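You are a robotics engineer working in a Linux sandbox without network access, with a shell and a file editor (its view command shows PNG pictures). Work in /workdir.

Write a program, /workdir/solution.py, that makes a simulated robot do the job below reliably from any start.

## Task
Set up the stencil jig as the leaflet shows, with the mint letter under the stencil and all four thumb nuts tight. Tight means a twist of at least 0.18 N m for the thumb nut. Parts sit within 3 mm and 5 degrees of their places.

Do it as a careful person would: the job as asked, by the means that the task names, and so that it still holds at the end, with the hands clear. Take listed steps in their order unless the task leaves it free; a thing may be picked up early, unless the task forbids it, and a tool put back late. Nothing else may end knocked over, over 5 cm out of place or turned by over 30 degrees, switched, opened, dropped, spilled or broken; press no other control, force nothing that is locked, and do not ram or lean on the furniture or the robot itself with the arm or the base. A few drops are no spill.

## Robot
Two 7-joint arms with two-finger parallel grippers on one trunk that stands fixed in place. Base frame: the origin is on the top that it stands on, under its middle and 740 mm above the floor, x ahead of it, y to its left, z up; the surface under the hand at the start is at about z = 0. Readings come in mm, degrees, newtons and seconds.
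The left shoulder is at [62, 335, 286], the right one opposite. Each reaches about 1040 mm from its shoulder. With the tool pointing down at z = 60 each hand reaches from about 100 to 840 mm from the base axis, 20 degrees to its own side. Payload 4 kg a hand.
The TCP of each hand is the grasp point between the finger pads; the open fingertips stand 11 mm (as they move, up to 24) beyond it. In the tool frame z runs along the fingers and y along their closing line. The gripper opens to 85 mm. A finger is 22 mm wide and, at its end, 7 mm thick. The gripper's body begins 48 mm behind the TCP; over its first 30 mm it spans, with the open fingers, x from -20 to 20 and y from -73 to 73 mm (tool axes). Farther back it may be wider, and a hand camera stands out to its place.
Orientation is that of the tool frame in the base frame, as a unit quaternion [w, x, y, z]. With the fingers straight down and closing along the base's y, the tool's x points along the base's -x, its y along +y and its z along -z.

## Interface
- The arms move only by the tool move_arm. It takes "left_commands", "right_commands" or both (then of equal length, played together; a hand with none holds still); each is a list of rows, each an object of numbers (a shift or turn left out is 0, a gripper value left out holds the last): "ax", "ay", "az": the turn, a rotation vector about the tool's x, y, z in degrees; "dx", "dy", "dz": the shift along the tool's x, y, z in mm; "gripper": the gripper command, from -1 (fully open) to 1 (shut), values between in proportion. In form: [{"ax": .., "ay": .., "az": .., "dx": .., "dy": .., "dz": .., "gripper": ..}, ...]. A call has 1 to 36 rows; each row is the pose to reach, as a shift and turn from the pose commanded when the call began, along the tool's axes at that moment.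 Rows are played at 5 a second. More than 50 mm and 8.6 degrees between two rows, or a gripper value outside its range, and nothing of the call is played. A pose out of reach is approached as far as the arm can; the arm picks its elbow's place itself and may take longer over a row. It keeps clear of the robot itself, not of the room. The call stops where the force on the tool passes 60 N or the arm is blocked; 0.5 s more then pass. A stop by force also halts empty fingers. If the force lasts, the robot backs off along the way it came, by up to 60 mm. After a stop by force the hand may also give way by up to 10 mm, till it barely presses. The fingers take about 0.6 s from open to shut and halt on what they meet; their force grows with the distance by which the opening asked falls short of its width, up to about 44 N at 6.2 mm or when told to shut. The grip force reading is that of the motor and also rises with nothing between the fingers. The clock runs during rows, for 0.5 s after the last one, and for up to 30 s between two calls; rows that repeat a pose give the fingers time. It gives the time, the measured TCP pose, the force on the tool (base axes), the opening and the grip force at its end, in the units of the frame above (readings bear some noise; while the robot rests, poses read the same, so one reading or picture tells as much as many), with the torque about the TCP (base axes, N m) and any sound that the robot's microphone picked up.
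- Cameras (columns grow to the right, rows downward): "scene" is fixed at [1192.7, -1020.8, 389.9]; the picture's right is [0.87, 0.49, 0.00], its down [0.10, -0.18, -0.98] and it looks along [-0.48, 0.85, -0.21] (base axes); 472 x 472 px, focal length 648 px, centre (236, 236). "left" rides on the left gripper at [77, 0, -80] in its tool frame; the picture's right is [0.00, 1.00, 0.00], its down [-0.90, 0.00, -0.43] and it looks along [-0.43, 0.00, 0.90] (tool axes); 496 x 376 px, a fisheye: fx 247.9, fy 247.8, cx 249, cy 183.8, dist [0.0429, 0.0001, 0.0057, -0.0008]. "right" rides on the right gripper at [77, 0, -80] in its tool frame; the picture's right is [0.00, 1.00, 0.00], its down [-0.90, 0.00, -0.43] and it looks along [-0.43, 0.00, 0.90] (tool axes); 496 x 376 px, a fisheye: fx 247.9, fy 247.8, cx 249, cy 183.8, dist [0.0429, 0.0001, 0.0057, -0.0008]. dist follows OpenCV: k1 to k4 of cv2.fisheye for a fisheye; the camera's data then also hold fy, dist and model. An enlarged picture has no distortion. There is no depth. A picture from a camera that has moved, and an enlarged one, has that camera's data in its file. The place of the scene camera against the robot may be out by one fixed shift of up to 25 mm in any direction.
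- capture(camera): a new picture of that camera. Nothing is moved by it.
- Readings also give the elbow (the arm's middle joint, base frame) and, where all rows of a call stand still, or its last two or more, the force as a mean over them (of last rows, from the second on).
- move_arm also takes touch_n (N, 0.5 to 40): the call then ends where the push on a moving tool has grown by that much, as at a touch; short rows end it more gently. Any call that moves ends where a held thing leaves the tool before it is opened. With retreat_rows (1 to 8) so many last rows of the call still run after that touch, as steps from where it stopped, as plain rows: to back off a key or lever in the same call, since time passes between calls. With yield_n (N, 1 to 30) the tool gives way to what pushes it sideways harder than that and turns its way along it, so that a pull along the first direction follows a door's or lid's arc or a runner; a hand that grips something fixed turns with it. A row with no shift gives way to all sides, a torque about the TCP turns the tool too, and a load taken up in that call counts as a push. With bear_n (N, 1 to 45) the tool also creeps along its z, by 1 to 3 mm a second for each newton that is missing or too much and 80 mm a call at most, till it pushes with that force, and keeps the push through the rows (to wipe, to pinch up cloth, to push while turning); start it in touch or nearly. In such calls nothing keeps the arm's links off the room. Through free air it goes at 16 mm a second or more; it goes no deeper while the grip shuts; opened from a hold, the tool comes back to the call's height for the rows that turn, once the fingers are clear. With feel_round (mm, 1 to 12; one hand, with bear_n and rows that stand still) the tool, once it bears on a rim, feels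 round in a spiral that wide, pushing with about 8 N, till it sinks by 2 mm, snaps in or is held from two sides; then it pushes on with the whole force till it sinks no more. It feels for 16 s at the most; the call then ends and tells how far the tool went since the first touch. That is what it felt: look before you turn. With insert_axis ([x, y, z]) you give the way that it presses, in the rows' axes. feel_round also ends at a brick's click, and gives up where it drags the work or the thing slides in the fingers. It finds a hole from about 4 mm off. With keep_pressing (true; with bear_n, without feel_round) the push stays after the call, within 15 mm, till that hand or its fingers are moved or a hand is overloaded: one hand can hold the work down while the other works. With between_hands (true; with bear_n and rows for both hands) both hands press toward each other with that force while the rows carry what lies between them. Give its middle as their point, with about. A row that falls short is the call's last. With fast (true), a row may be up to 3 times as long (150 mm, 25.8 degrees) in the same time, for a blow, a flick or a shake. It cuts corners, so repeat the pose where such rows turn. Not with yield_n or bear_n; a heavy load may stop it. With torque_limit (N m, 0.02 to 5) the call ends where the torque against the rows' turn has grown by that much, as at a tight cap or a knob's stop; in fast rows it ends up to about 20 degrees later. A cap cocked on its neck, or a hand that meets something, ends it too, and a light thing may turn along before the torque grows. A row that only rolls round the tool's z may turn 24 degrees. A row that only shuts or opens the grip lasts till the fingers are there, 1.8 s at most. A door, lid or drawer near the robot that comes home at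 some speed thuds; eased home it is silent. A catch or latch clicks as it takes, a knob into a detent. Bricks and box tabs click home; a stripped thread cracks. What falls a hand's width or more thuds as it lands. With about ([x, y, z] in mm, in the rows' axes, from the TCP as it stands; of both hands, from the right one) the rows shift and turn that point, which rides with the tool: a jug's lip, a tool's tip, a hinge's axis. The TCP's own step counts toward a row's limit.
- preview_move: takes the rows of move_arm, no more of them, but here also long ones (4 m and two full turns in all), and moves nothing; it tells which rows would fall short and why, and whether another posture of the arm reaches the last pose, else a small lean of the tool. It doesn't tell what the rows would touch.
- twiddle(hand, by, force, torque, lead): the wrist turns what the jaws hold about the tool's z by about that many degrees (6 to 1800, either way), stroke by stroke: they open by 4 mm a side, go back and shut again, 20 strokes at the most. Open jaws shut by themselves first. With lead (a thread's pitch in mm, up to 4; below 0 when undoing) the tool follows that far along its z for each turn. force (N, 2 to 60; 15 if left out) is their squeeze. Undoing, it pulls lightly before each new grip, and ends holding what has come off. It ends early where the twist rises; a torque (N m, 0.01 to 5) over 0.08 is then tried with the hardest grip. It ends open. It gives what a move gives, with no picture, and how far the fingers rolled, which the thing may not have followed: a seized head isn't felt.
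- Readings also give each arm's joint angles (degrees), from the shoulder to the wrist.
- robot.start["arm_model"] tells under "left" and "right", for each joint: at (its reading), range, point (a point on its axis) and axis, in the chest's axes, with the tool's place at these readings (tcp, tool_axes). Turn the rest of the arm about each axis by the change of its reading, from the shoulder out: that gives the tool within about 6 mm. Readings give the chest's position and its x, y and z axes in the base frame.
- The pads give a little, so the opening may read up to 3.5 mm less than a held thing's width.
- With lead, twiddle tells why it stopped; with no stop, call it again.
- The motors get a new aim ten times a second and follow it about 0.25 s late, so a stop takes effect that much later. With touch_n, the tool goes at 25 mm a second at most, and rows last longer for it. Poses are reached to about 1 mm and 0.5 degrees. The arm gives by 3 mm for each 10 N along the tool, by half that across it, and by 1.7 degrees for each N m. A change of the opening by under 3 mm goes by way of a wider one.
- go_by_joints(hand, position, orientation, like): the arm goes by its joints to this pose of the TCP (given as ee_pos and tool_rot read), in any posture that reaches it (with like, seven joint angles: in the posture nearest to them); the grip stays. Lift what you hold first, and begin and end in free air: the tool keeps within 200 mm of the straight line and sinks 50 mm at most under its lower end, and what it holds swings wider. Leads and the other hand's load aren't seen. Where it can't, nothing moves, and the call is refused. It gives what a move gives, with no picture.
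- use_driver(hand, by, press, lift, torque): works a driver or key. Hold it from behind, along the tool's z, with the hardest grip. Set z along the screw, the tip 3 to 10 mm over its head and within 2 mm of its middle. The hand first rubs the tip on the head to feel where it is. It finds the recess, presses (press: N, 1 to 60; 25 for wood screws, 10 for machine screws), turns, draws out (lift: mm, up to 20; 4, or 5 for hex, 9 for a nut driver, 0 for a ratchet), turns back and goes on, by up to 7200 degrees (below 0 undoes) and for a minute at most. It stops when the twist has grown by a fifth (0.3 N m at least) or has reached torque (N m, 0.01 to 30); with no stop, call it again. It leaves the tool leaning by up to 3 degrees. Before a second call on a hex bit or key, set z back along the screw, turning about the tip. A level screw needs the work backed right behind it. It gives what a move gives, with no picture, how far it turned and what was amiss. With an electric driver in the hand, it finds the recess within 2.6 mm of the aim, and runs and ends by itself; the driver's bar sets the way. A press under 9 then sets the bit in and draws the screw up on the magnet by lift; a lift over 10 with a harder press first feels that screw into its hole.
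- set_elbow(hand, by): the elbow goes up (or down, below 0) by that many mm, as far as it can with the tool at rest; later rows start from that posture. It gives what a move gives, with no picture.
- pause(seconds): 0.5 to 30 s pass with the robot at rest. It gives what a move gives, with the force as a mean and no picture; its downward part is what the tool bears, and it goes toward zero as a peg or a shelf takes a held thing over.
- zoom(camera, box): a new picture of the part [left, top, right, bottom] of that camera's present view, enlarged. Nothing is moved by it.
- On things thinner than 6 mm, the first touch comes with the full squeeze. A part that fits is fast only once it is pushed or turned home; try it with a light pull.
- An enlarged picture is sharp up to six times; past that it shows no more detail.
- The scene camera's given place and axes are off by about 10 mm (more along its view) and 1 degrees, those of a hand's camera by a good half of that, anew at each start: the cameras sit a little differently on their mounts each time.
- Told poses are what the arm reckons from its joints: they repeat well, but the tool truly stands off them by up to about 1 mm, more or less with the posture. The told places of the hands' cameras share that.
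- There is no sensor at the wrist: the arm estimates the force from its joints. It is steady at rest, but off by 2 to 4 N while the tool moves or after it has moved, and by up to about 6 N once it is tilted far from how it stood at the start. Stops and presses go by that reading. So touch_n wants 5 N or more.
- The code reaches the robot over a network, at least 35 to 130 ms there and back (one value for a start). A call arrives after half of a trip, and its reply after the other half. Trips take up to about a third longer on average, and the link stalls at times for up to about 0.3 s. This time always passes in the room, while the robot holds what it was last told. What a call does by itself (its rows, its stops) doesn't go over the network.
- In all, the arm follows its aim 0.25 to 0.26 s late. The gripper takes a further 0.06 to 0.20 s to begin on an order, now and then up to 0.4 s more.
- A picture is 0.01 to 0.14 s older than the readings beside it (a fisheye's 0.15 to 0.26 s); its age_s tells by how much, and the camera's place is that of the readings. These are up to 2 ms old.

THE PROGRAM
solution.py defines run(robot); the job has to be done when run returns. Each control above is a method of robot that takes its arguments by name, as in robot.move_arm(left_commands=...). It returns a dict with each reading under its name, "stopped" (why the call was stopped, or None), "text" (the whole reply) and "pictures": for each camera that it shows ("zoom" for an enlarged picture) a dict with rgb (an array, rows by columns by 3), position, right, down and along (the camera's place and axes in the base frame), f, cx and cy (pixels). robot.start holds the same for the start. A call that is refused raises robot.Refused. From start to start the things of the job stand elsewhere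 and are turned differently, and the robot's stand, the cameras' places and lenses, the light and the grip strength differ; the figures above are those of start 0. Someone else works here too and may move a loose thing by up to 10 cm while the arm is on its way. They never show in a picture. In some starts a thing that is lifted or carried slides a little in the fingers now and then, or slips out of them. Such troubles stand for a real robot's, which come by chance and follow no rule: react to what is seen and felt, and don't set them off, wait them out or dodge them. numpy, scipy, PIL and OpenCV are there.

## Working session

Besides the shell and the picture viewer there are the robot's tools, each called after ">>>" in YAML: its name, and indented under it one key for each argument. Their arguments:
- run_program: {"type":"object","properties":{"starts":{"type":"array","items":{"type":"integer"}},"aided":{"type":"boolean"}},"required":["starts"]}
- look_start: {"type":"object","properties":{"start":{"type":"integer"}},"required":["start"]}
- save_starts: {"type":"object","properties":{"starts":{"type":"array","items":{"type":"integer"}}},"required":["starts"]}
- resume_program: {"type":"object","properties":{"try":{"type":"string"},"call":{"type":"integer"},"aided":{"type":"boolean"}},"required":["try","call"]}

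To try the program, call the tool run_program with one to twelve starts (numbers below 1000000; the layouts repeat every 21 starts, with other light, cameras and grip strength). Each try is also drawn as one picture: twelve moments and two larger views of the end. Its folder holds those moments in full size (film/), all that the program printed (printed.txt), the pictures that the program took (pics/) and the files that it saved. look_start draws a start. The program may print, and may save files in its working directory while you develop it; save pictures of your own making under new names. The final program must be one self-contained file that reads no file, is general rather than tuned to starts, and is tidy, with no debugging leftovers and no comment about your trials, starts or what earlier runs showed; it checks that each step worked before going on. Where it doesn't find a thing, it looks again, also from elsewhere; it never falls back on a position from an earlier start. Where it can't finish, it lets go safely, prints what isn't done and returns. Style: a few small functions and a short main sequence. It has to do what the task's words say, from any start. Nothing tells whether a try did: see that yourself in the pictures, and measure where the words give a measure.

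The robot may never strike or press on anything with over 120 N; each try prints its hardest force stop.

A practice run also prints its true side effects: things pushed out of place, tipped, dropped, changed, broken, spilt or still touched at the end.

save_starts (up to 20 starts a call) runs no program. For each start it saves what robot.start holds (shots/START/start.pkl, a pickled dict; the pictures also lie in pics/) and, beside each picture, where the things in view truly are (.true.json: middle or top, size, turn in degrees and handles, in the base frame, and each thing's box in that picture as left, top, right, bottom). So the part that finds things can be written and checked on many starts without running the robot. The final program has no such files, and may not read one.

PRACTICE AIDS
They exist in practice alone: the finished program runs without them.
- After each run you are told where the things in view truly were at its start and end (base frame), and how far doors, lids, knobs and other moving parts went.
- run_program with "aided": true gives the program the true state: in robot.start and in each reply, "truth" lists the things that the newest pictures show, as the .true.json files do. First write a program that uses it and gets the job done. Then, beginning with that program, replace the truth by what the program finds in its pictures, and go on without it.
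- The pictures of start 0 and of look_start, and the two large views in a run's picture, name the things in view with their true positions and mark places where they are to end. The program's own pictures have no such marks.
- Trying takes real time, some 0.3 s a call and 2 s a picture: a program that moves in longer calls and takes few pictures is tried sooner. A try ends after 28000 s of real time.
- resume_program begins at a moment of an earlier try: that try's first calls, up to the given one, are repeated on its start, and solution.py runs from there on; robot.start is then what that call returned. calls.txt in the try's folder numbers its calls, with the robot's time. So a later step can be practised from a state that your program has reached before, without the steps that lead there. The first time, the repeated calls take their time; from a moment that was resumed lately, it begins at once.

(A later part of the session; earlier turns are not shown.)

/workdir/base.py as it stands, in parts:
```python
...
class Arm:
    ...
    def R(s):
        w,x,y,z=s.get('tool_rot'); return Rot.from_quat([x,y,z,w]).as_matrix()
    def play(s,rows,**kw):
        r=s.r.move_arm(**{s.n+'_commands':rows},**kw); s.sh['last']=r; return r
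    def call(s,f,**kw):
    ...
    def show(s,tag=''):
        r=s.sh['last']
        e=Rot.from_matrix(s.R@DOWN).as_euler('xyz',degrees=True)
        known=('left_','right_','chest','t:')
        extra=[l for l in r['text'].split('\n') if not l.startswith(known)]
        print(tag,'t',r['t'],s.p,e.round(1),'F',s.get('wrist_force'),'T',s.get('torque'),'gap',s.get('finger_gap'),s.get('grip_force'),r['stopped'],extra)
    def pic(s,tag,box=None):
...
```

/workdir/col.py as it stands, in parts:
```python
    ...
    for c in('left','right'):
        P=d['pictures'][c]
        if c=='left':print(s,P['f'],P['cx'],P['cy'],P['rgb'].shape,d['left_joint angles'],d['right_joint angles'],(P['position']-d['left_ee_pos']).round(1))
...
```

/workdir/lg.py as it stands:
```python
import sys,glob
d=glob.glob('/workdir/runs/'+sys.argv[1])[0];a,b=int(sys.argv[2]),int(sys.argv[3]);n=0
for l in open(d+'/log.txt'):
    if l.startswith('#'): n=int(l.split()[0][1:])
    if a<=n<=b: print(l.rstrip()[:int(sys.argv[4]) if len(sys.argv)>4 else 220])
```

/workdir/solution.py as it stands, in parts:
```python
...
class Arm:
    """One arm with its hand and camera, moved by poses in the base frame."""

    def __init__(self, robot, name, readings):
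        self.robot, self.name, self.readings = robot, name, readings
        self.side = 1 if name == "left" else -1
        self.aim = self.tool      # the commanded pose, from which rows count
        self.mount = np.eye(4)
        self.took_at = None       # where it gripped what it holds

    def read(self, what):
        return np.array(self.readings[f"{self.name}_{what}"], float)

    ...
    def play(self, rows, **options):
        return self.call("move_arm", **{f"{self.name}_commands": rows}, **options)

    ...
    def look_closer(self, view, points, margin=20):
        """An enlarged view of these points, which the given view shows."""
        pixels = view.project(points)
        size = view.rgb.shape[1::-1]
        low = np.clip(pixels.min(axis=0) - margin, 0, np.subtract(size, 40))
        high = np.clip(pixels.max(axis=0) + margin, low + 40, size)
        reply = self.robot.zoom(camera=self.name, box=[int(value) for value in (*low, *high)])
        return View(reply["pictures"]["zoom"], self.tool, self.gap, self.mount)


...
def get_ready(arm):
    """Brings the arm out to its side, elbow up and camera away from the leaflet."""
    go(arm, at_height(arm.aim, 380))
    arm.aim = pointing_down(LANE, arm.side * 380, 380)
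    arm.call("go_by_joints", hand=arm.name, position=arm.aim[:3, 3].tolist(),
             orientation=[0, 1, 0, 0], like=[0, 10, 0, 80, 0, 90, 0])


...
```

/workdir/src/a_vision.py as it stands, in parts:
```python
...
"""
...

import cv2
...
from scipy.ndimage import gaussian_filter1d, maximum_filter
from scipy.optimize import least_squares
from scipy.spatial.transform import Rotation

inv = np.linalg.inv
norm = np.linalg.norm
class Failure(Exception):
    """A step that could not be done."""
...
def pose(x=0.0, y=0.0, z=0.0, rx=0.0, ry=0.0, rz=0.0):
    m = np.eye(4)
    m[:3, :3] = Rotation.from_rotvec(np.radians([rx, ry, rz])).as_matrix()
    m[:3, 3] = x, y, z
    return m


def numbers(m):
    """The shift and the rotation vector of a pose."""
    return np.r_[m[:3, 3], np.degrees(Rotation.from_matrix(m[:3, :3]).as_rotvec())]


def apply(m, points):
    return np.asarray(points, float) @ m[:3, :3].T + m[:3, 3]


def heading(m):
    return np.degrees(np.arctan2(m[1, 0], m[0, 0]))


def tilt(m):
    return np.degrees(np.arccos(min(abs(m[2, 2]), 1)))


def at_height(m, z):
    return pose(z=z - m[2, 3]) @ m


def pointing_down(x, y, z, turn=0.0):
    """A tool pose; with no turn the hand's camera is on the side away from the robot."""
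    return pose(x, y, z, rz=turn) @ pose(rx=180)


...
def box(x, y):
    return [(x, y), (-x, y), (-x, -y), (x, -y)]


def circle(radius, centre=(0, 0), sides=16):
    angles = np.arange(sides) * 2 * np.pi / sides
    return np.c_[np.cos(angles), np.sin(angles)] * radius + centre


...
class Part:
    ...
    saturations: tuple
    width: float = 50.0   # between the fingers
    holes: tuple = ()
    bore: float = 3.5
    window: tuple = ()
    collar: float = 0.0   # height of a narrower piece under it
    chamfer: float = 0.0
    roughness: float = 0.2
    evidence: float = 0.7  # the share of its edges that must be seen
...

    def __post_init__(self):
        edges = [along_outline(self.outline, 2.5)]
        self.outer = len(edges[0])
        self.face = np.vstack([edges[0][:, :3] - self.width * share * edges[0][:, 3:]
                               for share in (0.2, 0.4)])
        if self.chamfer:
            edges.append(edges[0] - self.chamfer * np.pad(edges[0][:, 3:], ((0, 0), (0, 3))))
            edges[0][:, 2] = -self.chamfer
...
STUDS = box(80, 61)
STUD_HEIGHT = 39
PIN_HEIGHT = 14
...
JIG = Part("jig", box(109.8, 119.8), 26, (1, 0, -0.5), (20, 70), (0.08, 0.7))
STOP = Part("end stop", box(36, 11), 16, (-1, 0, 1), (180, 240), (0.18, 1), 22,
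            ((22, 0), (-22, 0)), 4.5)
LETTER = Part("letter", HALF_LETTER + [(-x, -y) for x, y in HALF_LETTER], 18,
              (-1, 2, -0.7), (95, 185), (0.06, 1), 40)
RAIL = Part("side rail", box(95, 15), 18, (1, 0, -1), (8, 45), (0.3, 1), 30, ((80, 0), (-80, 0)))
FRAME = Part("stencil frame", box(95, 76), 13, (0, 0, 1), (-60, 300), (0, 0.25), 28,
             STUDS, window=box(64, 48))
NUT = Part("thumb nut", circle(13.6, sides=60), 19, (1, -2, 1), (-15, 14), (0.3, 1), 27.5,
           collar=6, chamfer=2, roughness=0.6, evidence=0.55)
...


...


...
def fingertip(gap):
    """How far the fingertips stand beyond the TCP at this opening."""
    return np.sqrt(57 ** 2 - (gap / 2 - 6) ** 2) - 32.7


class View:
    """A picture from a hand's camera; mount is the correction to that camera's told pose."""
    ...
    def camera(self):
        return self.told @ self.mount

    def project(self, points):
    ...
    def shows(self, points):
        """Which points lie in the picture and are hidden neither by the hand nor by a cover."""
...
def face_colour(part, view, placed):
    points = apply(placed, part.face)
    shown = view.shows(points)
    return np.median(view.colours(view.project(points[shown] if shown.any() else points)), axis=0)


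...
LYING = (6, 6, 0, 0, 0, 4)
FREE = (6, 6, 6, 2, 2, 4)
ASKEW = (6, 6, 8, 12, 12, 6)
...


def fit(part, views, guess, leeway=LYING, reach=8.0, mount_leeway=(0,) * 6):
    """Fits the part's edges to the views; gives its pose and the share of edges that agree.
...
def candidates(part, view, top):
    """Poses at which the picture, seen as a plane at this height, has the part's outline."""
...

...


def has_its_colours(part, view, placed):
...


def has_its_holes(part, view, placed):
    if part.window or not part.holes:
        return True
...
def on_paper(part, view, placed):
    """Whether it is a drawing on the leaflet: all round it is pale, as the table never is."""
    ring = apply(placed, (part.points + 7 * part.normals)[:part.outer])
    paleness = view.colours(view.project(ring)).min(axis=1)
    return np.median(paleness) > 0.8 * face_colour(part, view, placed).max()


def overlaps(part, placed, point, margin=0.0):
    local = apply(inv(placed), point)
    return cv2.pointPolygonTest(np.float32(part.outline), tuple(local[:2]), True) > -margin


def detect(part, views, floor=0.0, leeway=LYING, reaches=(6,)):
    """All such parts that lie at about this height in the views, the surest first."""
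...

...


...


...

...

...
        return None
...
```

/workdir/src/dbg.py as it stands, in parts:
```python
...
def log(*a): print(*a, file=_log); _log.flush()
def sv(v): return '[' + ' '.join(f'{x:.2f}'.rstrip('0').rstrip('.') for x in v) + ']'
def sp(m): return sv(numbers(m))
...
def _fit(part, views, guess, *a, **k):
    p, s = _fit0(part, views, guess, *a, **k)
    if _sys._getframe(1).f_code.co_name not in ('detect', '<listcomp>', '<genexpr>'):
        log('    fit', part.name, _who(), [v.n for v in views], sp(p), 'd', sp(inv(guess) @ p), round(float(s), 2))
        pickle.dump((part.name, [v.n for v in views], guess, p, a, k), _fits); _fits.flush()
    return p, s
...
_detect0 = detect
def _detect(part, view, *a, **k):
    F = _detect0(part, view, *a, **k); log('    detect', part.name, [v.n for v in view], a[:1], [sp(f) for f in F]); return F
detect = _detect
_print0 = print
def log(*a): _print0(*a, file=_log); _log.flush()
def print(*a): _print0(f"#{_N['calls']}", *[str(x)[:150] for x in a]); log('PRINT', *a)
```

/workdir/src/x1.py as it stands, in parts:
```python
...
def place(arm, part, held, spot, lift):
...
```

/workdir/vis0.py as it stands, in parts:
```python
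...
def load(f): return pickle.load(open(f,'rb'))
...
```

View /workdir/runs/014_start3/film.png

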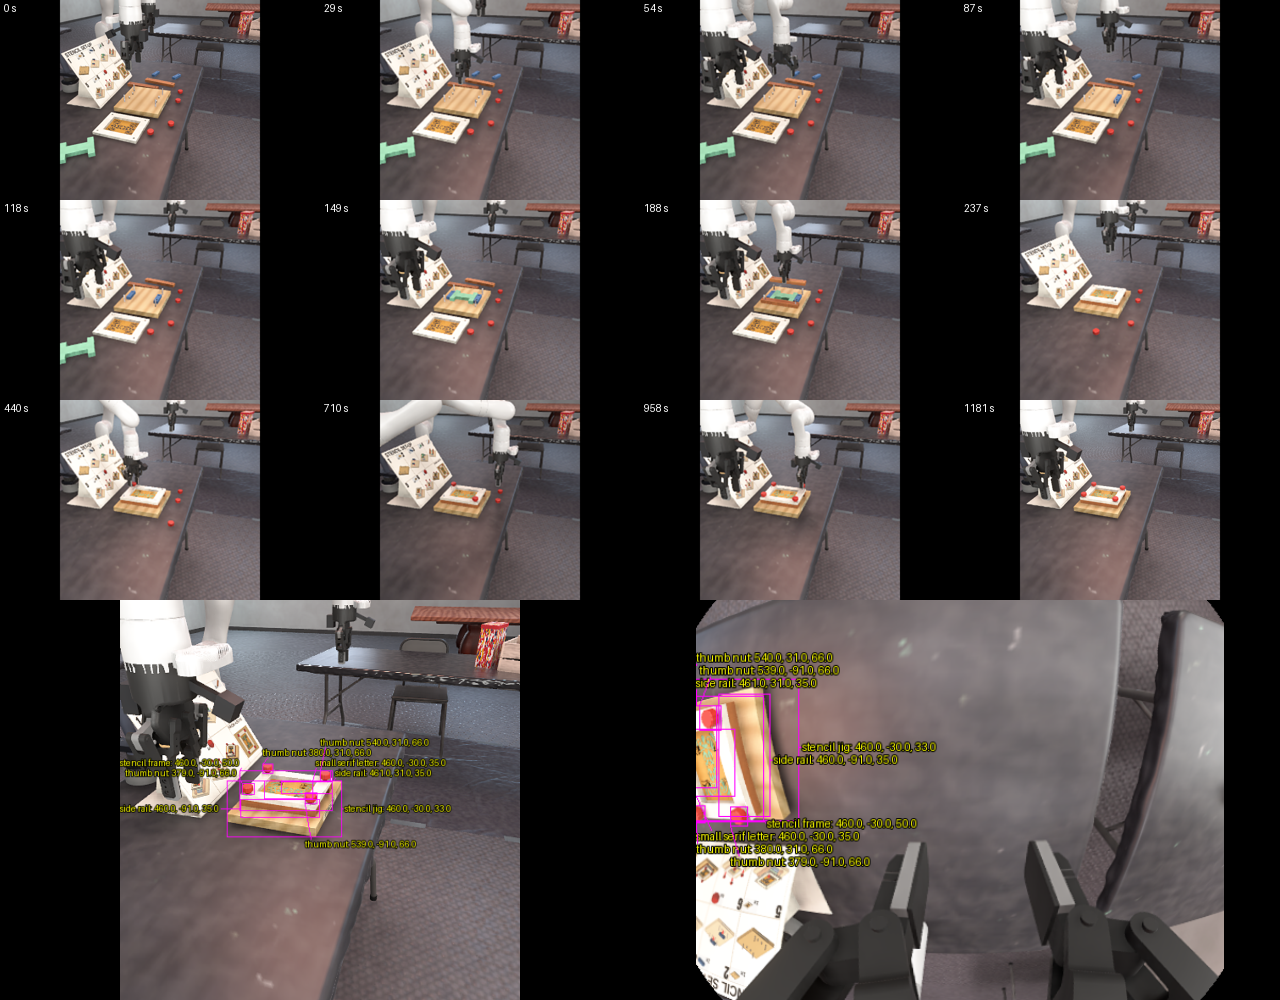

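```bash
cd /workdir && mkdir -p old && cp -r src old/src_015 && python3 - <<'E'
s=open('src/a_vision.py').read()
s=s.replace("from dataclasses import dataclass\n","from dataclasses import dataclass, replace\n")
s=s.replace("from scipy.spatial.transform","from scipy.optimize import least_squares\nfrom scipy.spatial.transform")
s=s.replace("""    evidence: float = 0.7  # the share of its edges that must be seen
""","""    evidence: float = 0.7  # the share of its edges that must be seen
    spare: float = 3.0    # height of the fingertips over its foot
    tipped: tuple = (0, 0)  # how far it has fallen over, about x and y
""")
s=s.replace("""           collar=6, chamfer=2, roughness=0.6, evidence=0.55)
""","""           collar=6, chamfer=2, roughness=0.6, evidence=0.55)
NUT_BODY = np.array([(*point, -depth) for radius, depth in ((11.7, 0), (13.8, 2), (13.8, 13), (8, 19))
                     for point in circle(radius, sides=24)])


def on_its_side(part):
    return replace(part, outline=box(np.max(part.outline), part.height / 2), height=part.width,
                   width=part.height, holes=(), spare=part.width - 8, tipped=(90, 0))
""")
s=s.replace('''def has_its_colours(part, view, placed):
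    colour = face_colour(part, view, placed)
    hue, saturation, value = cv2.cvtColor(np.float32([[colour / 255]]), cv2.COLOR_RGB2HSV)[0, 0]
    return (part.hues[0] <= (hue + 60) % 360 - 60 <= part.hues[1] and value > 0.25
            and part.saturations[0] <= saturation <= part.saturations[1])
''','''def colour_mask(part, rgb):
    hue, saturation, value = cv2.split(cv2.cvtColor(np.float32(rgb) / 255, cv2.COLOR_RGB2HSV))
    return (((hue - part.hues[0]) % 360 <= part.hues[1] - part.hues[0]) & (value > 0.25)
            & (part.saturations[0] <= saturation) & (saturation <= part.saturations[1]))


def has_its_colours(part, view, placed):
    return colour_mask(part, [[face_colour(part, view, placed)]]).item()
''')
s+='''

def fit_fallen(part, views, near):
    """How a fallen part lies near this point: its shape as seen from above, and its pose."""
    options = [(shape, *fit(shape, views, placed, ASKEW, 4))
               for shape in ([part, on_its_side(part)] if part in (STOP, RAIL) else [part])
               for floor in FLOORS for placed in detect(shape, views, floor, ASKEW, (16, 6))
               if overlaps(shape, placed, near, 30)]
    return max(options, key=lambda option: option[2])[:2] if options else None


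def silhouette(view, near):
    """The pixels of the nut-coloured patch that is nearest to this point."""
    mask = colour_mask(NUT, cv2.GaussianBlur(view.rgb, (0, 0), 1.5))
    mask = cv2.morphologyEx(np.uint8(mask), cv2.MORPH_OPEN, np.ones((7, 7)))
    _, labels, sizes, centres = cv2.connectedComponentsWithStats(mask)
    patches = [k for k in range(1, len(sizes)) if sizes[k, cv2.CC_STAT_AREA] > 1000]
    nearest = min(patches, key=lambda k: norm(centres[k] - view.project(near)), default=0)
    return np.argwhere(labels == nearest)[:, ::-1]


def fit_fallen_nut(views, near):
    """The same for a nut, which is round and so is told by its silhouettes in enlarged views."""
    directions = circle(1, sides=24).T
    extents = np.array([(silhouette(view, near) @ directions).max(axis=0) for view in views])

    def misses(values):
        body = apply(pose(*values), NUT_BODY)
        expected = np.array([(view.project(body) @ directions).max(axis=0) for view in views])
        return ((expected - extents) * 14 / extents.mean(axis=1, keepdims=True)).ravel()

    best = min((least_squares(misses, [*near, *turn], loss="soft_l1", f_scale=0.3, max_nfev=30)
                for angle in (30, 90, 150) for turn in circle(angle, sides=6)), key=lambda r: r.cost)
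    if np.median(abs(best.fun)) > 0.6:
        return None
    placed = pose(*best.x)
    x, y, z = placed[:3, 2]
    lean, turn = np.degrees([np.arccos(z) * np.sign(x), np.arctan(y / x)]) * (z < 0.93)
    if z < -0.93:
        lean, turn = 180, 0
    top = apply(placed, NUT_BODY)[:, 2].min() + NUT.height
    return (replace(NUT, tipped=(0, lean)) if lean else NUT,
            pose(*apply(placed, (0, 0, -7))[:2], top, rz=turn))
'''
s=s.replace("ASKEW = (6, 6, 8, 12, 12, 6)\n","ASKEW = (6, 6, 8, 12, 12, 6)\nFLOORS = (4, 26, 44, 60)    # heights at which a fallen part may lie\n")
open('src/a_vision.py','w').write(s)
E
cat > src/b_arm.py <<'E'


# ---------------------------------------------------------------- an arm

class Arm:
    """One arm with its hand and camera, moved by poses in the base frame."""

    def __init__(self, robot, name, readings):
        self.robot, self.name, self.readings = robot, name, readings
        self.side = 1 if name == "left" else -1
        self.aim = self.tool      # the commanded pose, from which rows count
        self.mount = np.eye(4)
        self.held = None          # the pose of the part that it holds, in the tool frame

    def read(self, what):
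        return np.array(self.readings[f"{self.name}_{what}"], float)

    @property
    def tool(self):
        m = pose(*self.read("ee_pos"))
        m[:3, :3] = Rotation.from_quat(np.roll(self.read("tool_rot"), -1)).as_matrix()
        return m

    @property
    def gap(self):
        return float(self.read("finger_gap"))

    def stretch(self, tool):
        """How far the wrist is from the shoulder with the tool at this pose."""
        return norm(apply(tool, (0, 0, -310)) - (60, 330 * self.side, 286))

    def ask(self, control, **arguments):
        try:
            return getattr(self.robot, control)(**arguments)
        except self.robot.Refused as refusal:
            raise Failure(f"{control} was refused: {refusal}") from refusal

    def call(self, control, **arguments):
        reply = self.ask(control, **arguments)
        self.readings.update(reply)
        miss = numbers(inv(self.aim) @ self.tool)
        self.aim = self.aim @ pose(*np.where(abs(miss) > 1.5, miss, miss / 4))
        return reply

    def play(self, rows, **options):
        return self.call("move_arm", **{f"{self.name}_commands": rows}, **options)

    def move(self, *goals, step=40.0, settle=0, gap=None, **options):
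        """Goes through the goals on straight lines; gives the reason if it didn't get there."""
        poses = [self.aim]
        for goal in goals:
            start = poses[-1]
            change = numbers(inv(start) @ goal)
            count = int(max(norm(change[:3]) / step, norm(change[3:]) / 8)) + 1
            poses += [start @ pose(*change * (k + 1) / count) for k in range(count)]
        poses = poses[1:] + poses[-1:] * settle
        while poses:
            batch, poses = poses[:36], poses[36:]
            changes = [numbers(inv(self.aim) @ goal).tolist() for goal in batch]
            rows = [dict(zip(("dx", "dy", "dz", "ax", "ay", "az"), change)) for change in changes]
            if gap is not None:
                rows[0]["gripper"] = 1 - 2 * float(gap) / 85
            self.aim = batch[-1]
            reply = self.play(rows, **options)
            if reply["stopped"] or "out of reach" in reply["text"]:
                return reply["stopped"] or "at the end of its reach"
        return None

    def set_gap(self, gap):
        self.play([{"gripper": 1 - 2 * float(gap) / 85}])

    def look(self):
        picture = self.ask("capture", camera=self.name)["pictures"][self.name]
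        return View(picture, self.tool, self.gap, self.mount)

    def look_closer(self, view, points, margin=20):
        """An enlarged view of these points, which the given view shows."""
        pixels = view.project(points)
        size = view.rgb.shape[1::-1]
        low = np.clip(pixels.min(axis=0) - margin, 0, np.subtract(size, 40))
        high = np.clip(pixels.max(axis=0) + margin, low + 40, size)
        reply = self.ask("zoom", camera=self.name, box=[int(value) for value in (*low, *high)])
        return View(reply["pictures"]["zoom"], self.tool, self.gap, self.mount)
E
cat > src/c_job.py <<'E'


# ---------------------------------------------------------------- getting about

LANE = 430        # x from which on a hand passes the leaflet safely


def go(arm, *goals, **options):
    stopped = arm.move(*goals, **options)
    if stopped:
        raise Failure(f"the {arm.name} arm was {stopped}")


def travel(arm, goal, lowest=130, **options):
    """Goes up, across along the lane, and down to the goal."""
    path = [at_height(end, max(end[2, 3], lowest)) for end in (arm.aim, goal)]
    if abs(goal[1, 3] - arm.aim[1, 3]) > 50:
        path[1:1] = [pose(x=LANE - end[0, 3]) @ end for end in path if end[0, 3] < LANE]
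    go(arm, *path, goal, settle=1, **options)


def within_reach(arm, tool):
    """Leans the tool forward about its fingertips till the wrist is clear of the shoulder."""
    tips = pose(*apply(tool, (0, 0, 18)))
    while arm.stretch(tool) < 245:
        tool = tips @ pose(z=0.2, ry=1) @ inv(tips) @ tool
    return tool


def get_ready(arm):
    """Brings the arm out to its side, elbow up and camera away from the leaflet."""
    go(arm, at_height(arm.aim, 380))
    arm.call("go_by_joints", hand=arm.name, position=[LANE, arm.side * 380, 380],
             orientation=[0, 1, 0, 0], like=[0, 10, 0, 80, 0, 90, 0])


def park(arm):
    spot = pointing_down(480, arm.side * 460, 290)
    if norm(numbers(inv(spot) @ arm.aim)) > 10:
        travel(arm, spot)


@dataclass(eq=False)
class Step:
    part: Part
    place: np.ndarray     # in the jig's frame


STEPS = ([Step(STOP, pose(x, 0, 16, rz=90)) for x in (72, -72)] + [Step(LETTER, pose(z=18))]
         + [Step(RAIL, pose(0, y, 18)) for y in (-61, 61)] + [Step(FRAME, pose(z=31))]
         + [Step(NUT, pose(*STUDS[k], 50)) for k in (3, 1, 0, 2)])


@dataclass
class Job:
    arm: Arm                  # the one at work
    idle: Arm
    done: list
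    jig: np.ndarray = None
    home: np.ndarray = None   # a tool pose at which the present part can be set down
    setbacks: int = 0         # this and the following count within the present step
    blocked_grips: int = 0
    turned: float = 0.0

    def use(self, side):
        """Gives the arm on this side, with the other one out of its way."""
        if side != self.arm.side:
            park(self.arm)
            self.arm, self.idle = self.idle, self.arm
        return self.arm

    def to_do(self):
        return [step for step in STEPS if step not in self.done]


# ---------------------------------------------------------------- finding things

MOUNT_LEEWAY = (10, 10, 10, 1, 1, 1)
LOOKOUTS = ((480, 300, 290, 0), (400, 300, 340, 0), (560, 130, 220, 0), (460, 330, 240, 60))


def find_jig(arm):
    for x, y, turn in ((500, 0, 0), (520, 120, -20), (470, -110, 20)):
        travel(arm, pointing_down(x, arm.side * y, 290, turn))
        view = arm.look()
        for jig in detect(JIG, [view], 0, FREE, (12,)):
            if jig[0, 3] > LANE - 100:
                return pose(*jig[:2, 3], JIG.height, rz=heading(jig)), view
    raise Failure("the jig can't be found")


def calibrate(job, side):
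    """Works out the true mount of a hand's camera, and the jig's pose, from views of the jig."""
    arm = job.use(side)
    jig, view = find_jig(arm)
    views = [view]
    for y, z, turn in ((-70, 190, 0), (0, 135, -85), (0, 115, 0), (0, 135, 85), (100, 195, 0)):
        arm.move(jig @ pointing_down(0, y * side, z, turn * side), settle=1)
        views.append(arm.look())
    for reach in (20, 3):
        jig, support = fit(JIG, views, jig, reach=reach, mount_leeway=MOUNT_LEEWAY)
    if support < 0.7:
        raise Failure(f"the {arm.name} camera's views of the jig don't agree")
    arm.mount, job.jig = view.mount, jig


def follow_jig(job, views, leeway, *covers):
    """Measures the jig anew, by those of its edges that no part hides."""
    for view in views:
        view.covers = [(step.part, job.jig @ step.place) for step in job.done] + list(covers)
    jig, support = fit(JIG, views, job.jig, leeway, 5)
    for view in views:
        view.covers = []
    if support < 0.55:
        raise Failure("the jig is not where it was")
    job.jig = jig


def in_line(view, placed, other):
    """Whether the camera sees two poses in the same direction."""
    sight, offset = (m[:3, 3] - view.camera[:3, 3] for m in (placed, other))
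    return norm(np.cross(sight, offset)) < 18 * norm(sight)


def is_installed(job, part, view, placed):
    return any(step.part is part and in_line(view, placed, job.jig @ step.place) for step in job.done)


def lies_on_table(part, placed):
    return placed[2, 3] < part.height + 4


def hints(job, part, view):
    """Rough poses of all that may be such a part, however it lies; those by the jig first."""
    if part is NUT:
        found = [guess for guess in candidates(NUT, view, 35) if has_its_colours(NUT, view, guess)
                 and (overlaps(JIG, job.jig, guess[:3, 3]) or not on_paper(NUT, view, guess))]
    else:
        found = [placed for shape in shapes(part) for floor in FLOORS
                 for placed in detect(shape, [view], floor, ASKEW, (16, 6))]
    found = [placed for k, placed in enumerate(found) if not is_installed(job, part, view, placed)
             and not any(in_line(view, placed, other) for other in found[:k])]
    return sorted(found, key=lambda placed: norm((placed - job.jig)[:2, 3]))


def examine(job, part, hint):
    """Takes two close looks at a part that may have fallen; gives its shape and pose, or None."""
    arm, near, views = job.use(handier_side(job, hint)), hint[:3, 3], []
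    for x in (45, -15):
        spot = pointing_down(near[0] + x, near[1], 165, heading(facing(arm, hint)))
        travel(arm, pose(x=min(0, 690 - arm.stretch(spot))) @ within_reach(arm, spot), gap=50)
        view = arm.look()
        views.append(arm.look_closer(view, [near], 60) if part is NUT else view)
    found = fit_fallen_nut(views, near) if part is NUT else fit_fallen(part, views, near)
    return None if not found or is_installed(job, part, view, found[1]) else found


def lookouts(job):
    """Views of the table from one place after another, the first from over the jig."""
    first = job.arm.side
    travel(job.arm, pointing_down(500, job.jig[1, 3] + first * 30, 290))
    view = job.arm.look()
    follow_jig(job, [view], LYING)
    yield view
    for x, y, z, turn in LOOKOUTS:
        for side in (first, -first):
            travel(job.use(side), pointing_down(x, job.jig[1, 3] + side * y, z, side * turn))
            yield job.arm.look()


def search(job, step):
    """Looks for the loose part for this step; gives its shape as it lies, and its pose."""
    part = step.part
    for view in lookouts(job):
        if job.setbacks:
            found = filter(None, (examine(job, part, hint) for hint in hints(job, part, view)))
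        else:
            lying = sorted(detect(part, [view]), key=lambda placed: -step.place[1, 3] * placed[1, 3])
            found = [(part, placed) for placed in lying if not overlaps(JIG, job.jig, placed[:3, 3])
                     and not is_installed(job, part, view, placed)]
        for shape, placed in found:
            return shape, placed
    raise Failure(f"no loose {part.name} can be found")


def inspect(job, part, expected, leeway, reach):
    """Measures the part, and the jig along with it, from where the hand is."""
    arm = job.arm
    view = arm.look()
    points = apply(expected, part.points)
    x, y, _ = apply(inv(arm.tool), points).T
    views = [view, arm.look_closer(view, points[(x > -45) & (abs(y) < 50)])]
    placed, support = fit(part, views, expected, leeway, reach)
    if support < part.evidence:
        raise Failure(f"the {part.name} is not where it should be")
    follow_jig(job, views, (2, 2, 0, 0, 0, 0.7), (part, placed))
    return placed


# ---------------------------------------------------------------- taking a part

def handier_side(job, *poses):
    """The side whose arm reaches all these poses with the least stretch."""
    tools = [pointing_down(*m[:2, 3], 120) for m in poses]
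    return min((job.arm, job.idle), key=lambda arm: max(560, *map(arm.stretch, tools))).side


def facing(arm, placed):
    """Of the two equal poses of a part, the one that turns the camera to the arm's own side."""
    return placed if -50 < arm.side * heading(placed) <= 130 else placed @ pose(rz=180)


def grip_on(job, part):
    """The tool's pose in the part's frame; it shifts along when the fingers were blocked."""
    x, y = {RAIL: (-10, 0), FRAME: (15, 62 * job.arm.side)}.get(part, (0, 0))
    if not part.collar:
        x += (0, 0, 0.3, -0.3)[job.blocked_grips % 4] * np.max(part.outline)
    return pointing_down(x, y, part.spare - part.height + fingertip(part.width))


def grasp(job, part, placed):
    """The tool's pose for taking a part, upright as far as the fingers allow."""
    tool = placed @ grip_on(job, part)
    return within_reach(job.arm, tool @ pose(ry=np.degrees(np.arctan(tool[2, 0] / tool[2, 2]))))


def reach_round(job, part, placed):
    """Brings the open fingers down round the part, looking on the way; gives the part's pose."""
    arm, views = job.arm, []
    flat = lies_on_table(part, placed)
    if flat:
        placed = pose(*placed[:2, 3], part.height, rz=heading(placed))
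    room = 6 if job.blocked_grips else 12
    travel(arm, grasp(job, part, placed) @ pose(z=-100), gap=part.width + room)
    for reach, height in ((12, 25), (4, 0)):
        if not part.tipped[1]:
            views = [arm.look()] + ([] if flat else views)
            placed, support = fit(part, views, placed,
                                  LYING if flat else FREE if part is NUT else ASKEW, reach)
            if support < part.evidence:
                raise Failure(f"the {part.name} is no longer where it was")
        goal = grasp(job, part, placed) @ pose(z=-height)
        arm.move(goal, settle=1, touch_n=10)
        if arm.tool[2, 3] - goal[2, 3] > part.height - part.spare - 5:
            job.blocked_grips += 1
            raise Failure(f"the fingers don't get round the {part.name}")
    return placed


def pick(job, part, placed):
    arm = job.arm
    if part is NUT:
        placed = placed @ pose(rz=arm.side * (0, 0, 60, -45)[job.blocked_grips % 4])
    placed = reach_round(job, part, placed if part.collar else facing(arm, placed))
    arm.set_gap(0)
    if abs(arm.gap - part.width) > 4:
        arm.set_gap(part.width + 12)
        raise Failure(f"the grip missed the {part.name}")
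    grip = grip_on(job, part)
    squared = pose(*numbers(inv(arm.tool) @ placed @ grip) * (1, 0, 1, 0, 1, 0))
    arm.held = squared @ inv(grip) @ pose(0, 0, 0, *part.tipped)
    if part.collar:
        job.home = pointing_down(480, job.jig[1, 3] + arm.side * 260, 26, -arm.side * 50)
    elif job.home is None or lies_on_table(part, placed) and not any(part.tipped):
        job.home = arm.aim


def check_grip(arm, part):
    if arm.gap < part.width - 5:
        raise Failure(f"the {part.name} has slipped out")
    if -arm.held[2, 2] < np.cos(np.radians({NUT: 5, STOP: 18}.get(part, 9))):
        raise Failure(f"the {part.name} is askew in the fingers")


def put_back(job):
    """Sets what the hand holds down on the table, leaning the tool so that it comes to lie flat."""
    arm = job.arm
    if arm.read("grip_force") < 8:
        return
    if arm.gap > 8:
        lean = (150 - numbers(arm.held @ pose(rx=180))[3:5]) % 360 - 150
        tips = pose(z=fingertip(arm.gap) - 8)
        goal = job.home @ tips @ pose(0, 0, 0, *np.clip(lean, (-50, -35), (50, 70))) @ inv(tips)
        travel(arm, pose(z=70) @ job.home, 160, step=25)
        go(arm, pose(z=60) @ goal, settle=1)
        arm.move(goal, touch_n=8)
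    arm.set_gap(arm.gap + 10)
    arm.move(arm.aim @ pose(z=-30), step=10)


# ---------------------------------------------------------------- placing a part

IN_HAND = (5, 1.5, 3, 1, 4, 1.5)
NUDGES = ((0, 0), (0, 0), (1.3, 0), (-1.3, 0), (0, 1.3), (0, -1.3))


def misfit(part, placed, goal):
    """The largest sideways miss at the foot of the part's holes, or else of its outline."""
    points = np.pad(np.array(part.holes or part.outline), ((0, 0), (0, 1))) - [0, 0, part.height]
    return norm((apply(placed, points) - apply(goal, points))[:, :2], axis=1).max()


def line_up(job, part, spot):
    """Brings the held part to this spot over the jig."""
    arm = job.arm
    for tolerance in np.arange(0.5, 1.5, 0.13):
        placed = inspect(job, part, arm.tool @ arm.held, IN_HAND, 10)
        arm.held, goal = inv(arm.tool) @ placed, job.jig @ spot
        check_grip(arm, part)
        if misfit(part, placed, goal) < tolerance and abs(placed[2, 3] - goal[2, 3]) < 2.5:
            return
        tool = goal @ inv(arm.held)
        go(arm, pose(z=5) @ tool, tool, step=15, settle=1)
    raise Failure(f"the {part.name} doesn't line up")


def lower(job, place, step):
    """Lowers the held part till it rests; gives how far it then is above its place."""
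    def above():
        return (inv(job.jig @ place) @ job.arm.tool @ job.arm.held)[2, 3]

    job.arm.move(pose(z=-above() - 2) @ job.arm.aim, step=step, touch_n=9)
    return above()


def sets_down(job, place):
    return lower(job, place, 3) < 2.5


def finds_thread(job, place):
    """A nut that is on its stud sinks 2 mm deeper than one that rests on the stud's tip."""
    arm, centred = job.arm, job.arm.aim
    go(arm, centred @ pose(y=4.5))
    on_tip = lower(job, place, 1.5)
    go(arm, centred @ pose(y=4.5), centred @ pose(z=-4), centred, settle=1)
    return on_tip - lower(job, place, 1.5) > 1.1


def put(job, part, place):
    """Carries the held part over the jig and lowers it into its place."""
    arm = job.arm
    check_grip(arm, part)
    over = job.jig @ at_height(place, STUD_HEIGHT + 22 + part.height) @ inv(arm.held)
    travel(arm, over, over[2, 3] + 2.5 * tilt(arm.aim), step=25)
    check_grip(arm, part)
    entry = {STOP: PIN_HEIGHT, LETTER: STOP.height}.get(part, STUD_HEIGHT)
    for nudge in NUDGES:
        line_up(job, part, pose(*nudge) @ at_height(place, entry + 4 + part.height))
        lined_up = arm.aim
        seated = (finds_thread if part is NUT else sets_down)(job, place)
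        check_grip(arm, part)
        if seated:
            return
        go(arm, lined_up, step=8, settle=1)
    raise Failure(f"the {part.name} doesn't go down into its place")


def check(job, part, place):
    """Lifts the open hand off the part and sees that it is in its place."""
    go(job.arm, pose(z=45) @ job.arm.aim, step=20, settle=1)
    placed = inspect(job, part, job.jig @ place, (2, 2, 2, 1, 1, 1), 5)
    goal = job.jig @ place
    if misfit(part, placed, goal) > (1.6 if part is LETTER else 2.6) or (placed - goal)[2, 3] > 3.5:
        raise Failure(f"the {part.name} is off its place")


# ---------------------------------------------------------------- the thumb nuts

THREAD = 1800     # a nut turns at least so far before it meets the frame


def nut_grip(job, place):
    return pointing_down(*apply(job.jig @ place @ grip_on(job, NUT), (0, 0, -2)))


def turn_nut(job, place, by, torque):
    """Gives whether the fingers met this torque."""
    arm = job.arm
    reply = arm.call("twiddle", hand=arm.name, by=by, torque=torque, lead=1.0)
    job.turned += reply["fingers rolled"]
    if "nothing" in str(reply["stopped"]):
        job.turned = 0
        raise Failure("the thumb nut has left its stud")
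    go(arm, pointing_down(*arm.tool[:2, 3], nut_grip(job, place)[2, 3]))
    return "rose" in str(reply["stopped"])


def tighten(job, place):
    if not any(turn_nut(job, place, 810, 0.25) and job.turned > THREAD for _ in range(6)):
        raise Failure("the thumb nut doesn't get tight")
    for _ in range(2):
        turn_nut(job, place, 60, 0.4)


def return_to_nut(job, place):
    """Brings the fingers back round a nut that is on its thread, and so must not be lifted."""
    travel(job.arm, pose(z=40) @ nut_grip(job, place), gap=NUT.width + 12)
    go(job.arm, nut_grip(job, place), touch_n=10)


# ---------------------------------------------------------------- the job

def letter_was_knocked(job, view):
    """Whether the letter, which lies loose till the rails are on, has left its place."""
    goal = job.jig @ STEPS[2].place
    found = detect(LETTER, [view], JIG.height)
    return bool(found) and misfit(LETTER, found[0], goal) > 2.5


def install(job, step):
    if job.setbacks:
        job.jig, view = find_jig(job.arm)
        if step.part is RAIL and job.setbacks > 1 and letter_was_knocked(job, view):
            return job.done.remove(STEPS[2])
    if job.turned:
        return_to_nut(job, step.place)
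    else:
        shape, placed = search(job, step)
        other = job.jig @ step.place if step.part is NUT else placed if job.home is None else job.home
        job.use(handier_side(job, placed, other))
        pick(job, shape, placed)
        put(job, shape, facing(job.arm, step.place))
    if step.part is NUT:
        tighten(job, step.place)
    else:
        job.arm.set_gap(step.part.width + 9)
    check(job, step.part, facing(job.arm, step.place))
    job.done.append(step)


def persist(job, task, *arguments):
    """Does the task, freeing the hand and trying anew after a setback; gives whether it worked."""
    job.home, job.blocked_grips, job.turned = None, 0, 0
    for job.setbacks in range(9):
        try:
            put_back(job)
            task(*arguments)
            return True
        except Failure as trouble:
            print(f"Setback: {trouble}.")
    return False


def run(robot):
    readings = dict(robot.start)
    job = Job(Arm(robot, "right", readings), Arm(robot, "left", readings), [])
    going = (all(persist(job, get_ready, arm) for arm in (job.idle, job.arm))
             and all(persist(job, calibrate, job, side) for side in (-1, 1)))
    for _ in range(2 * len(STEPS)):
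        going = going and job.to_do() and persist(job, install, job, job.to_do()[0])
    persist(job, park, job.arm)
    if job.to_do():
        print("Not done:", ", ".join(step.part.name for step in job.to_do()))
E
python3 - <<'E'
s=open('/workdir/src/a_vision.py').read()
s=s.replace('''def on_its_side(part):
    return replace(part, outline=box(np.max(part.outline), part.height / 2), height=part.width,
                   width=part.height, holes=(), spare=part.width - 8, tipped=(90, 0))
''','''def shapes(part):
    """The ways in which a fallen part may look from above: a bar may stand on its side."""
    on_its_side = replace(part, outline=box(np.max(part.outline), part.height / 2), height=part.width,
                          width=part.height, holes=(), spare=part.width - 8, tipped=(90, 0))
    return [part, on_its_side] if part in (STOP, RAIL) else [part]
''')
s=s.replace('''               for shape in ([part, on_its_side(part)] if part in (STOP, RAIL) else [part])
               for floor in FLOORS for placed in detect(shape, views, floor, ASKEW, (16, 6))
''','''               for shape in shapes(part) for floor in FLOORS
               for placed in detect(shape, views, floor, ASKEW, (16, 6))
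''')
open('/workdir/src/a_vision.py','w').write(s)
E
```

```text
(no output)
```

```bash
cd /workdir && python3 - <<'E'
s=open('src/b_arm.py').read()
s=s.replace("""        except self.robot.Refused as refusal:
""","""        except self.robot.Refused as refusal:
            self.aim = self.tool
""")
open('src/b_arm.py','w').write(s)
s=open('src/c_job.py').read()
s=s.replace("""    arm.call("go_by_joints", hand=arm.name, position=[LANE, arm.side * 380, 380],
""","""    arm.aim = pointing_down(LANE, arm.side * 380, 380)
    arm.call("go_by_joints", hand=arm.name, position=arm.aim[:3, 3].tolist(),
""")
s=s.replace("""    return placed if -50 < arm.side * heading(placed) <= 130 else placed @ pose(rz=180)
""","""    outward = np.clip(arm.side * placed[1, 3] / 5, 20, 40)
    return placed if abs(arm.side * heading(placed) - outward) <= 90 else placed @ pose(rz=180)
""")
a=s.index("def put_back(job):");b=s.index("# ---------------------------------------------------------------- placing a part")
s=s[:a]+'''def resting_pose(job):
    """The tool's pose for setting the held part down, leaning so that the part comes to lie flat."""
    arm = job.arm
    lean = (150 - numbers(arm.held @ pose(rx=180))[3:5]) % 360 - 150
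    rx, ry = np.clip(lean, (-50, -35), (50, 70))
    tips = pose(z=fingertip(arm.gap) - 8)
    options = [job.home @ tips @ pose(rx=way * rx, ry=ry) @ inv(tips) for way in (1, -1)]
    return max(options, key=lambda tool: (260 < arm.stretch(tool) < 715,
                                          norm(apply(tool, (0, 0, -100)) - job.jig[:3, 3])))


def put_back(job):
    """Frees the hand: what it holds goes back on the table, unless that is a nut on its thread."""
    arm = job.arm
    if arm.read("grip_force") < 8:
        return
    if arm.gap > 8 and not job.turned:
        goal = resting_pose(job)
        travel(arm, pose(z=70) @ job.home, 160, step=25)
        go(arm, pose(z=60) @ goal, settle=1)
        arm.move(goal, touch_n=8)
    arm.set_gap(arm.gap + 10)
    arm.move(arm.aim @ pose(z=-30), step=10)


'''+s[b:]
s=s.replace("""    job.home, job.blocked_grips, job.turned = None, 0, 0
    for job.setbacks in range(9):
        try:
            put_back(job)
            task(*arguments)
""","""    for job.setbacks in range(9):
        try:
            put_back(job)
            task(*arguments)
            job.home, job.blocked_grips, job.turned = None, 0, 0
""")
open('src/c_job.py','w').write(s)
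s=open('src/dbg.py').read()
s=s.replace("('detect', '<listcomp>', '<genexpr>')","('detect', '<listcomp>', '<genexpr>', 'fit_fallen')")
s=s.replace("F = _detect0(part, view, *a, **k); log(","F = _detect0(part, view, *a, **k)\n    if F or not a: log(").replace("for f in F]); return F","for f in F])\n    return F")
s+='''_insp0 = inspect
def inspect(job, part, expected, leeway, reach):
    p = _insp0(job, part, expected, leeway, reach)
    f = _sys._getframe(1)
    if f.f_code.co_name == 'check':
        g = job.jig @ f.f_locals['place']
        log('  RESULT', part.name, sp(inv(g) @ p), misfit(part, p, g))
    return p
_ex0 = examine
def examine(job, part, hint):
    r = _ex0(job, part, hint)
    log('PRINT EXAMINE', part.name, sv(hint[:3, 3].round()), '->', r and (sv(r[0].tipped), sp(r[1])))
    return r
'''
open('src/dbg.py','w').write(s)
E
cat > src/x7.py <<'E'
# development only: tips nuts over on purpose and rights them again
def truth(job, key, near):
    T = job.arm.robot.capture(camera='scene')['truth']
    t = min((t for t in T if key in t['name']), key=lambda t: norm(np.array(t['centre'][:2]) - near[:2, 3]))
    print('TRUE', t['centre'], t['yaw'], t['tilt']); return t
def run(robot):
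    readings = dict(robot.start)
    job = Job(Arm(robot, "right", readings), Arm(robot, "left", readings), STEPS[:6])
    for arm, n in ((job.arm, 172), (job.idle, 33)):
        for k in range(n, n - 20, -1):
            try: p = pickle.load(open(f'/workdir/runs/014_start3/v{k:03d}.pk', 'rb'))
            except OSError: continue
            arm.mount = p[3]; break
    job.jig = find_jig(job.arm)[0]
    shape, placed = search(job, STEPS[6])
    for fake in (1, 1, 0, 0, 0, 1, 0, 0):
        job.use(handier_side(job, placed))
        pick(job, shape, placed)
        if fake: job.arm.held = pose(ry=-70) @ pose(rx=180)
        put_back(job)
        job.setbacks = 1
        view = next(lookouts(job))
        t = truth(job, 'nut', job.home)
        H = hints(job, NUT, view); print([sv(h[:2, 3]) for h in H])
        r = examine(job, NUT, min(H, key=lambda h: norm(h[:2, 3] - t['centre'][:2])))
        if not r: return
        shape, placed = r
E
cat src/a_vision.py src/b_arm.py src/c_job.py src/dbg.py src/x7.py > solution.py; python3 lg.py 014_start3 166 174 150;  python3 lg.py 014_start3 29 34 150; python3 -m pyflakes solution.py 2>&1 | head
```

```text
#166 t222.9 r lower<sets_down [476.4 -92 71 -0.1 0.2 0.3] F [-1.5 -2.3 2.1] T [0.08 -0.57 0.09] gap 28.0 38.7 {'touch_n': 9}
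#167 t224.4 r set_gap<install [476.2 -92.1 70.9 -0.1 0.2 0.3] F [-1.2 -2.1 -0.2] T [0.2 -0.34 -0.12] gap 37.1 0.0
#168 t225.8 r check<install [476.5 -92 114.5 -0 0.1 0.3] F [-2.1 -1 0.2] T [-0.04 -0.38 -0.09] gap 37.1 0.0
    fit stencil frame inspect<check [169, 170] [461.67 -31.14 57.64 0.05 0.05 0.21] d [0.4 -0.13 0.64 0.05 0.05 0.23] 0.97
    fit jig inspect<check [169, 170] [461.65 -31.37 26 0 0 -0.14] d [0.38 -0.35 0 0 0 -0.12] 1.0
  RESULT stencil frame [0.02 0.23 0.64 0.05 0.05 0.35] 0.8215086750492879
#171 t228.4 r travel<search [500 -30.9 287.9 -0.3 -0.1 -0.3] F [-2.1 -1.1 -0.7] T [0.12 -0.41 0.01] gap 37.1 0.1
    fit jig search<install [172] [461.31 -30.58 26 0 0 -0.01] d [-0.34 0.78 0 0 0 0.13] 0.85
    detect thumb nut 172 () ['[626.77 20.34 19 0 0 0]', '[617.78 123.51 19 0 0 0]', '[638.68 -183.02 19 0 0 0]', '[573.06 -261.12 19 0 0 0]']
#173 t231.9 r travel<pick [572.2 -261.1 127.3 -0.2 0 -0.2] F [-1.7 -1 -0.5] T [0.09 -0.3 -0.01] gap 40.3 0.0
    fit thumb nut pick<install [174] [572.18 -261.77 19 0 0 0] d [-0.88 -0.65 0 0 0 0] 0.81
#30 t59.1 l travel<search [500.1 -30.3 290.2 -0 -0.2 -0] F [0.9 0.8 0.9] T [-0.12 0.18 -0.15] gap 85.1 0.1
    fit jig search<install [31] [459.73 -30.38 26 0 0 0.26] d [0.25 -0.23 0 0 0 0.02] 1.0
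    detect end stop 31 () ['[547.32 332.37 16 0 0 68.29]', '[402.76 340.7 16 0 0 78.84]']
#32 t64.7 l travel<pick [401.7 340.8 127.5 0.2 0.1 78.9] F [0.8 0.3 -0.7] T [-0.11 0.14 0.02] gap 35.5 0.2
    fit end stop pick<install [33] [403.91 341.4 16 0 0 78.2] d [0.91 -1 0 0 0 -0.63] 1.0
#34 t66.3 l travel<pick [402.9 341.1 52.3 0.1 0.2 78.4] F [0.9 0.4 1.1] T [-0.09 0.16 0.04] gap 35.5 0.0
    fit end stop pick<install [35] [404.04 341.42 16 0 0 78.3] d [0.05 -0.13 0 0 0 0.09] 1.0
python3.13: No module named pyflakes
```

>>> resume_program:
  try: "014_start3"
  call: 175
  aided: true

```text
start 3: the program ran to its end; ended at 468 s after 160 calls; force stops 0; side effects: none; picture: runs/017_start3/film.png
truly, at the start (base frame, mm): stencil jig middle [460.0, -30.0, 33.0], turned 90.0 degrees; side rail middle [391.0, 133.0, 9.0], turned 86.0 degrees; end stop middle [550.0, 333.0, 8.0], turned 68.0 degrees; side rail middle [471.0, 213.0, 9.0], turned 81.0 degrees; end stop middle [405.0, 342.0, 8.0], turned 78.0 degrees; small serif letter middle [349.0, -428.0, 9.0], turned 126.0 degrees; stencil frame middle [444.0, -254.0, 7.0], turned 89.0 degrees; thumb nut middle [572.0, -260.0, 10.0], turned 83.0 degrees; thumb nut middle [638.0, -182.0, 10.0], turned 102.0 degrees; thumb nut middle [625.0, 21.0, 10.0], turned 99.0 degrees; thumb nut middle [617.0, 124.0, 10.0], turned 83.0 degrees; leaflet middle [174.0, 58.0, 133.0], turned 92.0 degrees
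truly, at the end (base frame, mm): stencil jig middle [460.0, -30.0, 33.0], turned 90.0 degrees; side rail middle [461.0, -92.0, 35.0], turned 90.0 degrees; end stop middle [389.0, -30.0, 34.0], turned 90.0 degrees; side rail middle [461.0, 31.0, 35.0], turned 90.0 degrees; end stop middle [532.0, -30.0, 34.0], turned 90.0 degrees; small serif letter middle [461.0, -30.0, 35.0], turned 90.0 degrees; stencil frame middle [460.0, -30.0, 51.0], turned 90.0 degrees; thumb nut middle [480.0, -290.0, 10.0], turned 44.0 degrees; thumb nut middle [638.0, -182.0, 10.0], turned 102.0 degrees; thumb nut middle [625.0, 21.0, 10.0], turned 99.0 degrees; thumb nut middle [617.0, 124.0, 10.0], turned 83.0 degrees
#17 TRUE [496.0, -275.0, 10.0] 128.0 0
#17 ['[624 16.16]', '[614 112.16]', '[634 -173.84]', '[502 -261.84]']
#36 TRUE [481.0, -299.0, 14.0] 129.0 90
#36 ['[622 15.15]', '[614 111.15]', '[634 -174.85]', '[486 -286.85]']
#53 TRUE [492.0, -276.0, 10.0] 151.0 0
#53 ['[622 16.38]', '[614 112.38]', '[634 -175.62]', '[498 -263.62]']
#70 TRUE [498.0, -271.0, 10.0] -155.0 0
#70 ['[622 16.44]', '[614 112.44]', '[634 -175.56]', '[504 -257.56]']
#89 TRUE [480.0, -290.0, 10.0] -106.0 0
#89 ['[624 14.87]', '[614 112.87]', '[634 -175.13]', '[486 -277.13]']
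#108 TRUE [495.0, -274.0, 10.0] -56.0 0
#108 ['[624 15.98]', '[614 111.98]', '[634 -174.02]', '[500 -262.02]']
#127 TRUE [480.0, -290.0, 10.0] -5.0 0
#127 ['[624 15.6]', '[616 113.6]', '[634 -174.4]', '[488 -276.4]']
#146 TRUE [480.0, -290.0, 10.0] 44.0 0
#146 ['[624 15.96]', '[616 111.96]', '[634 -176.04]', '[488 -276.04]']
```

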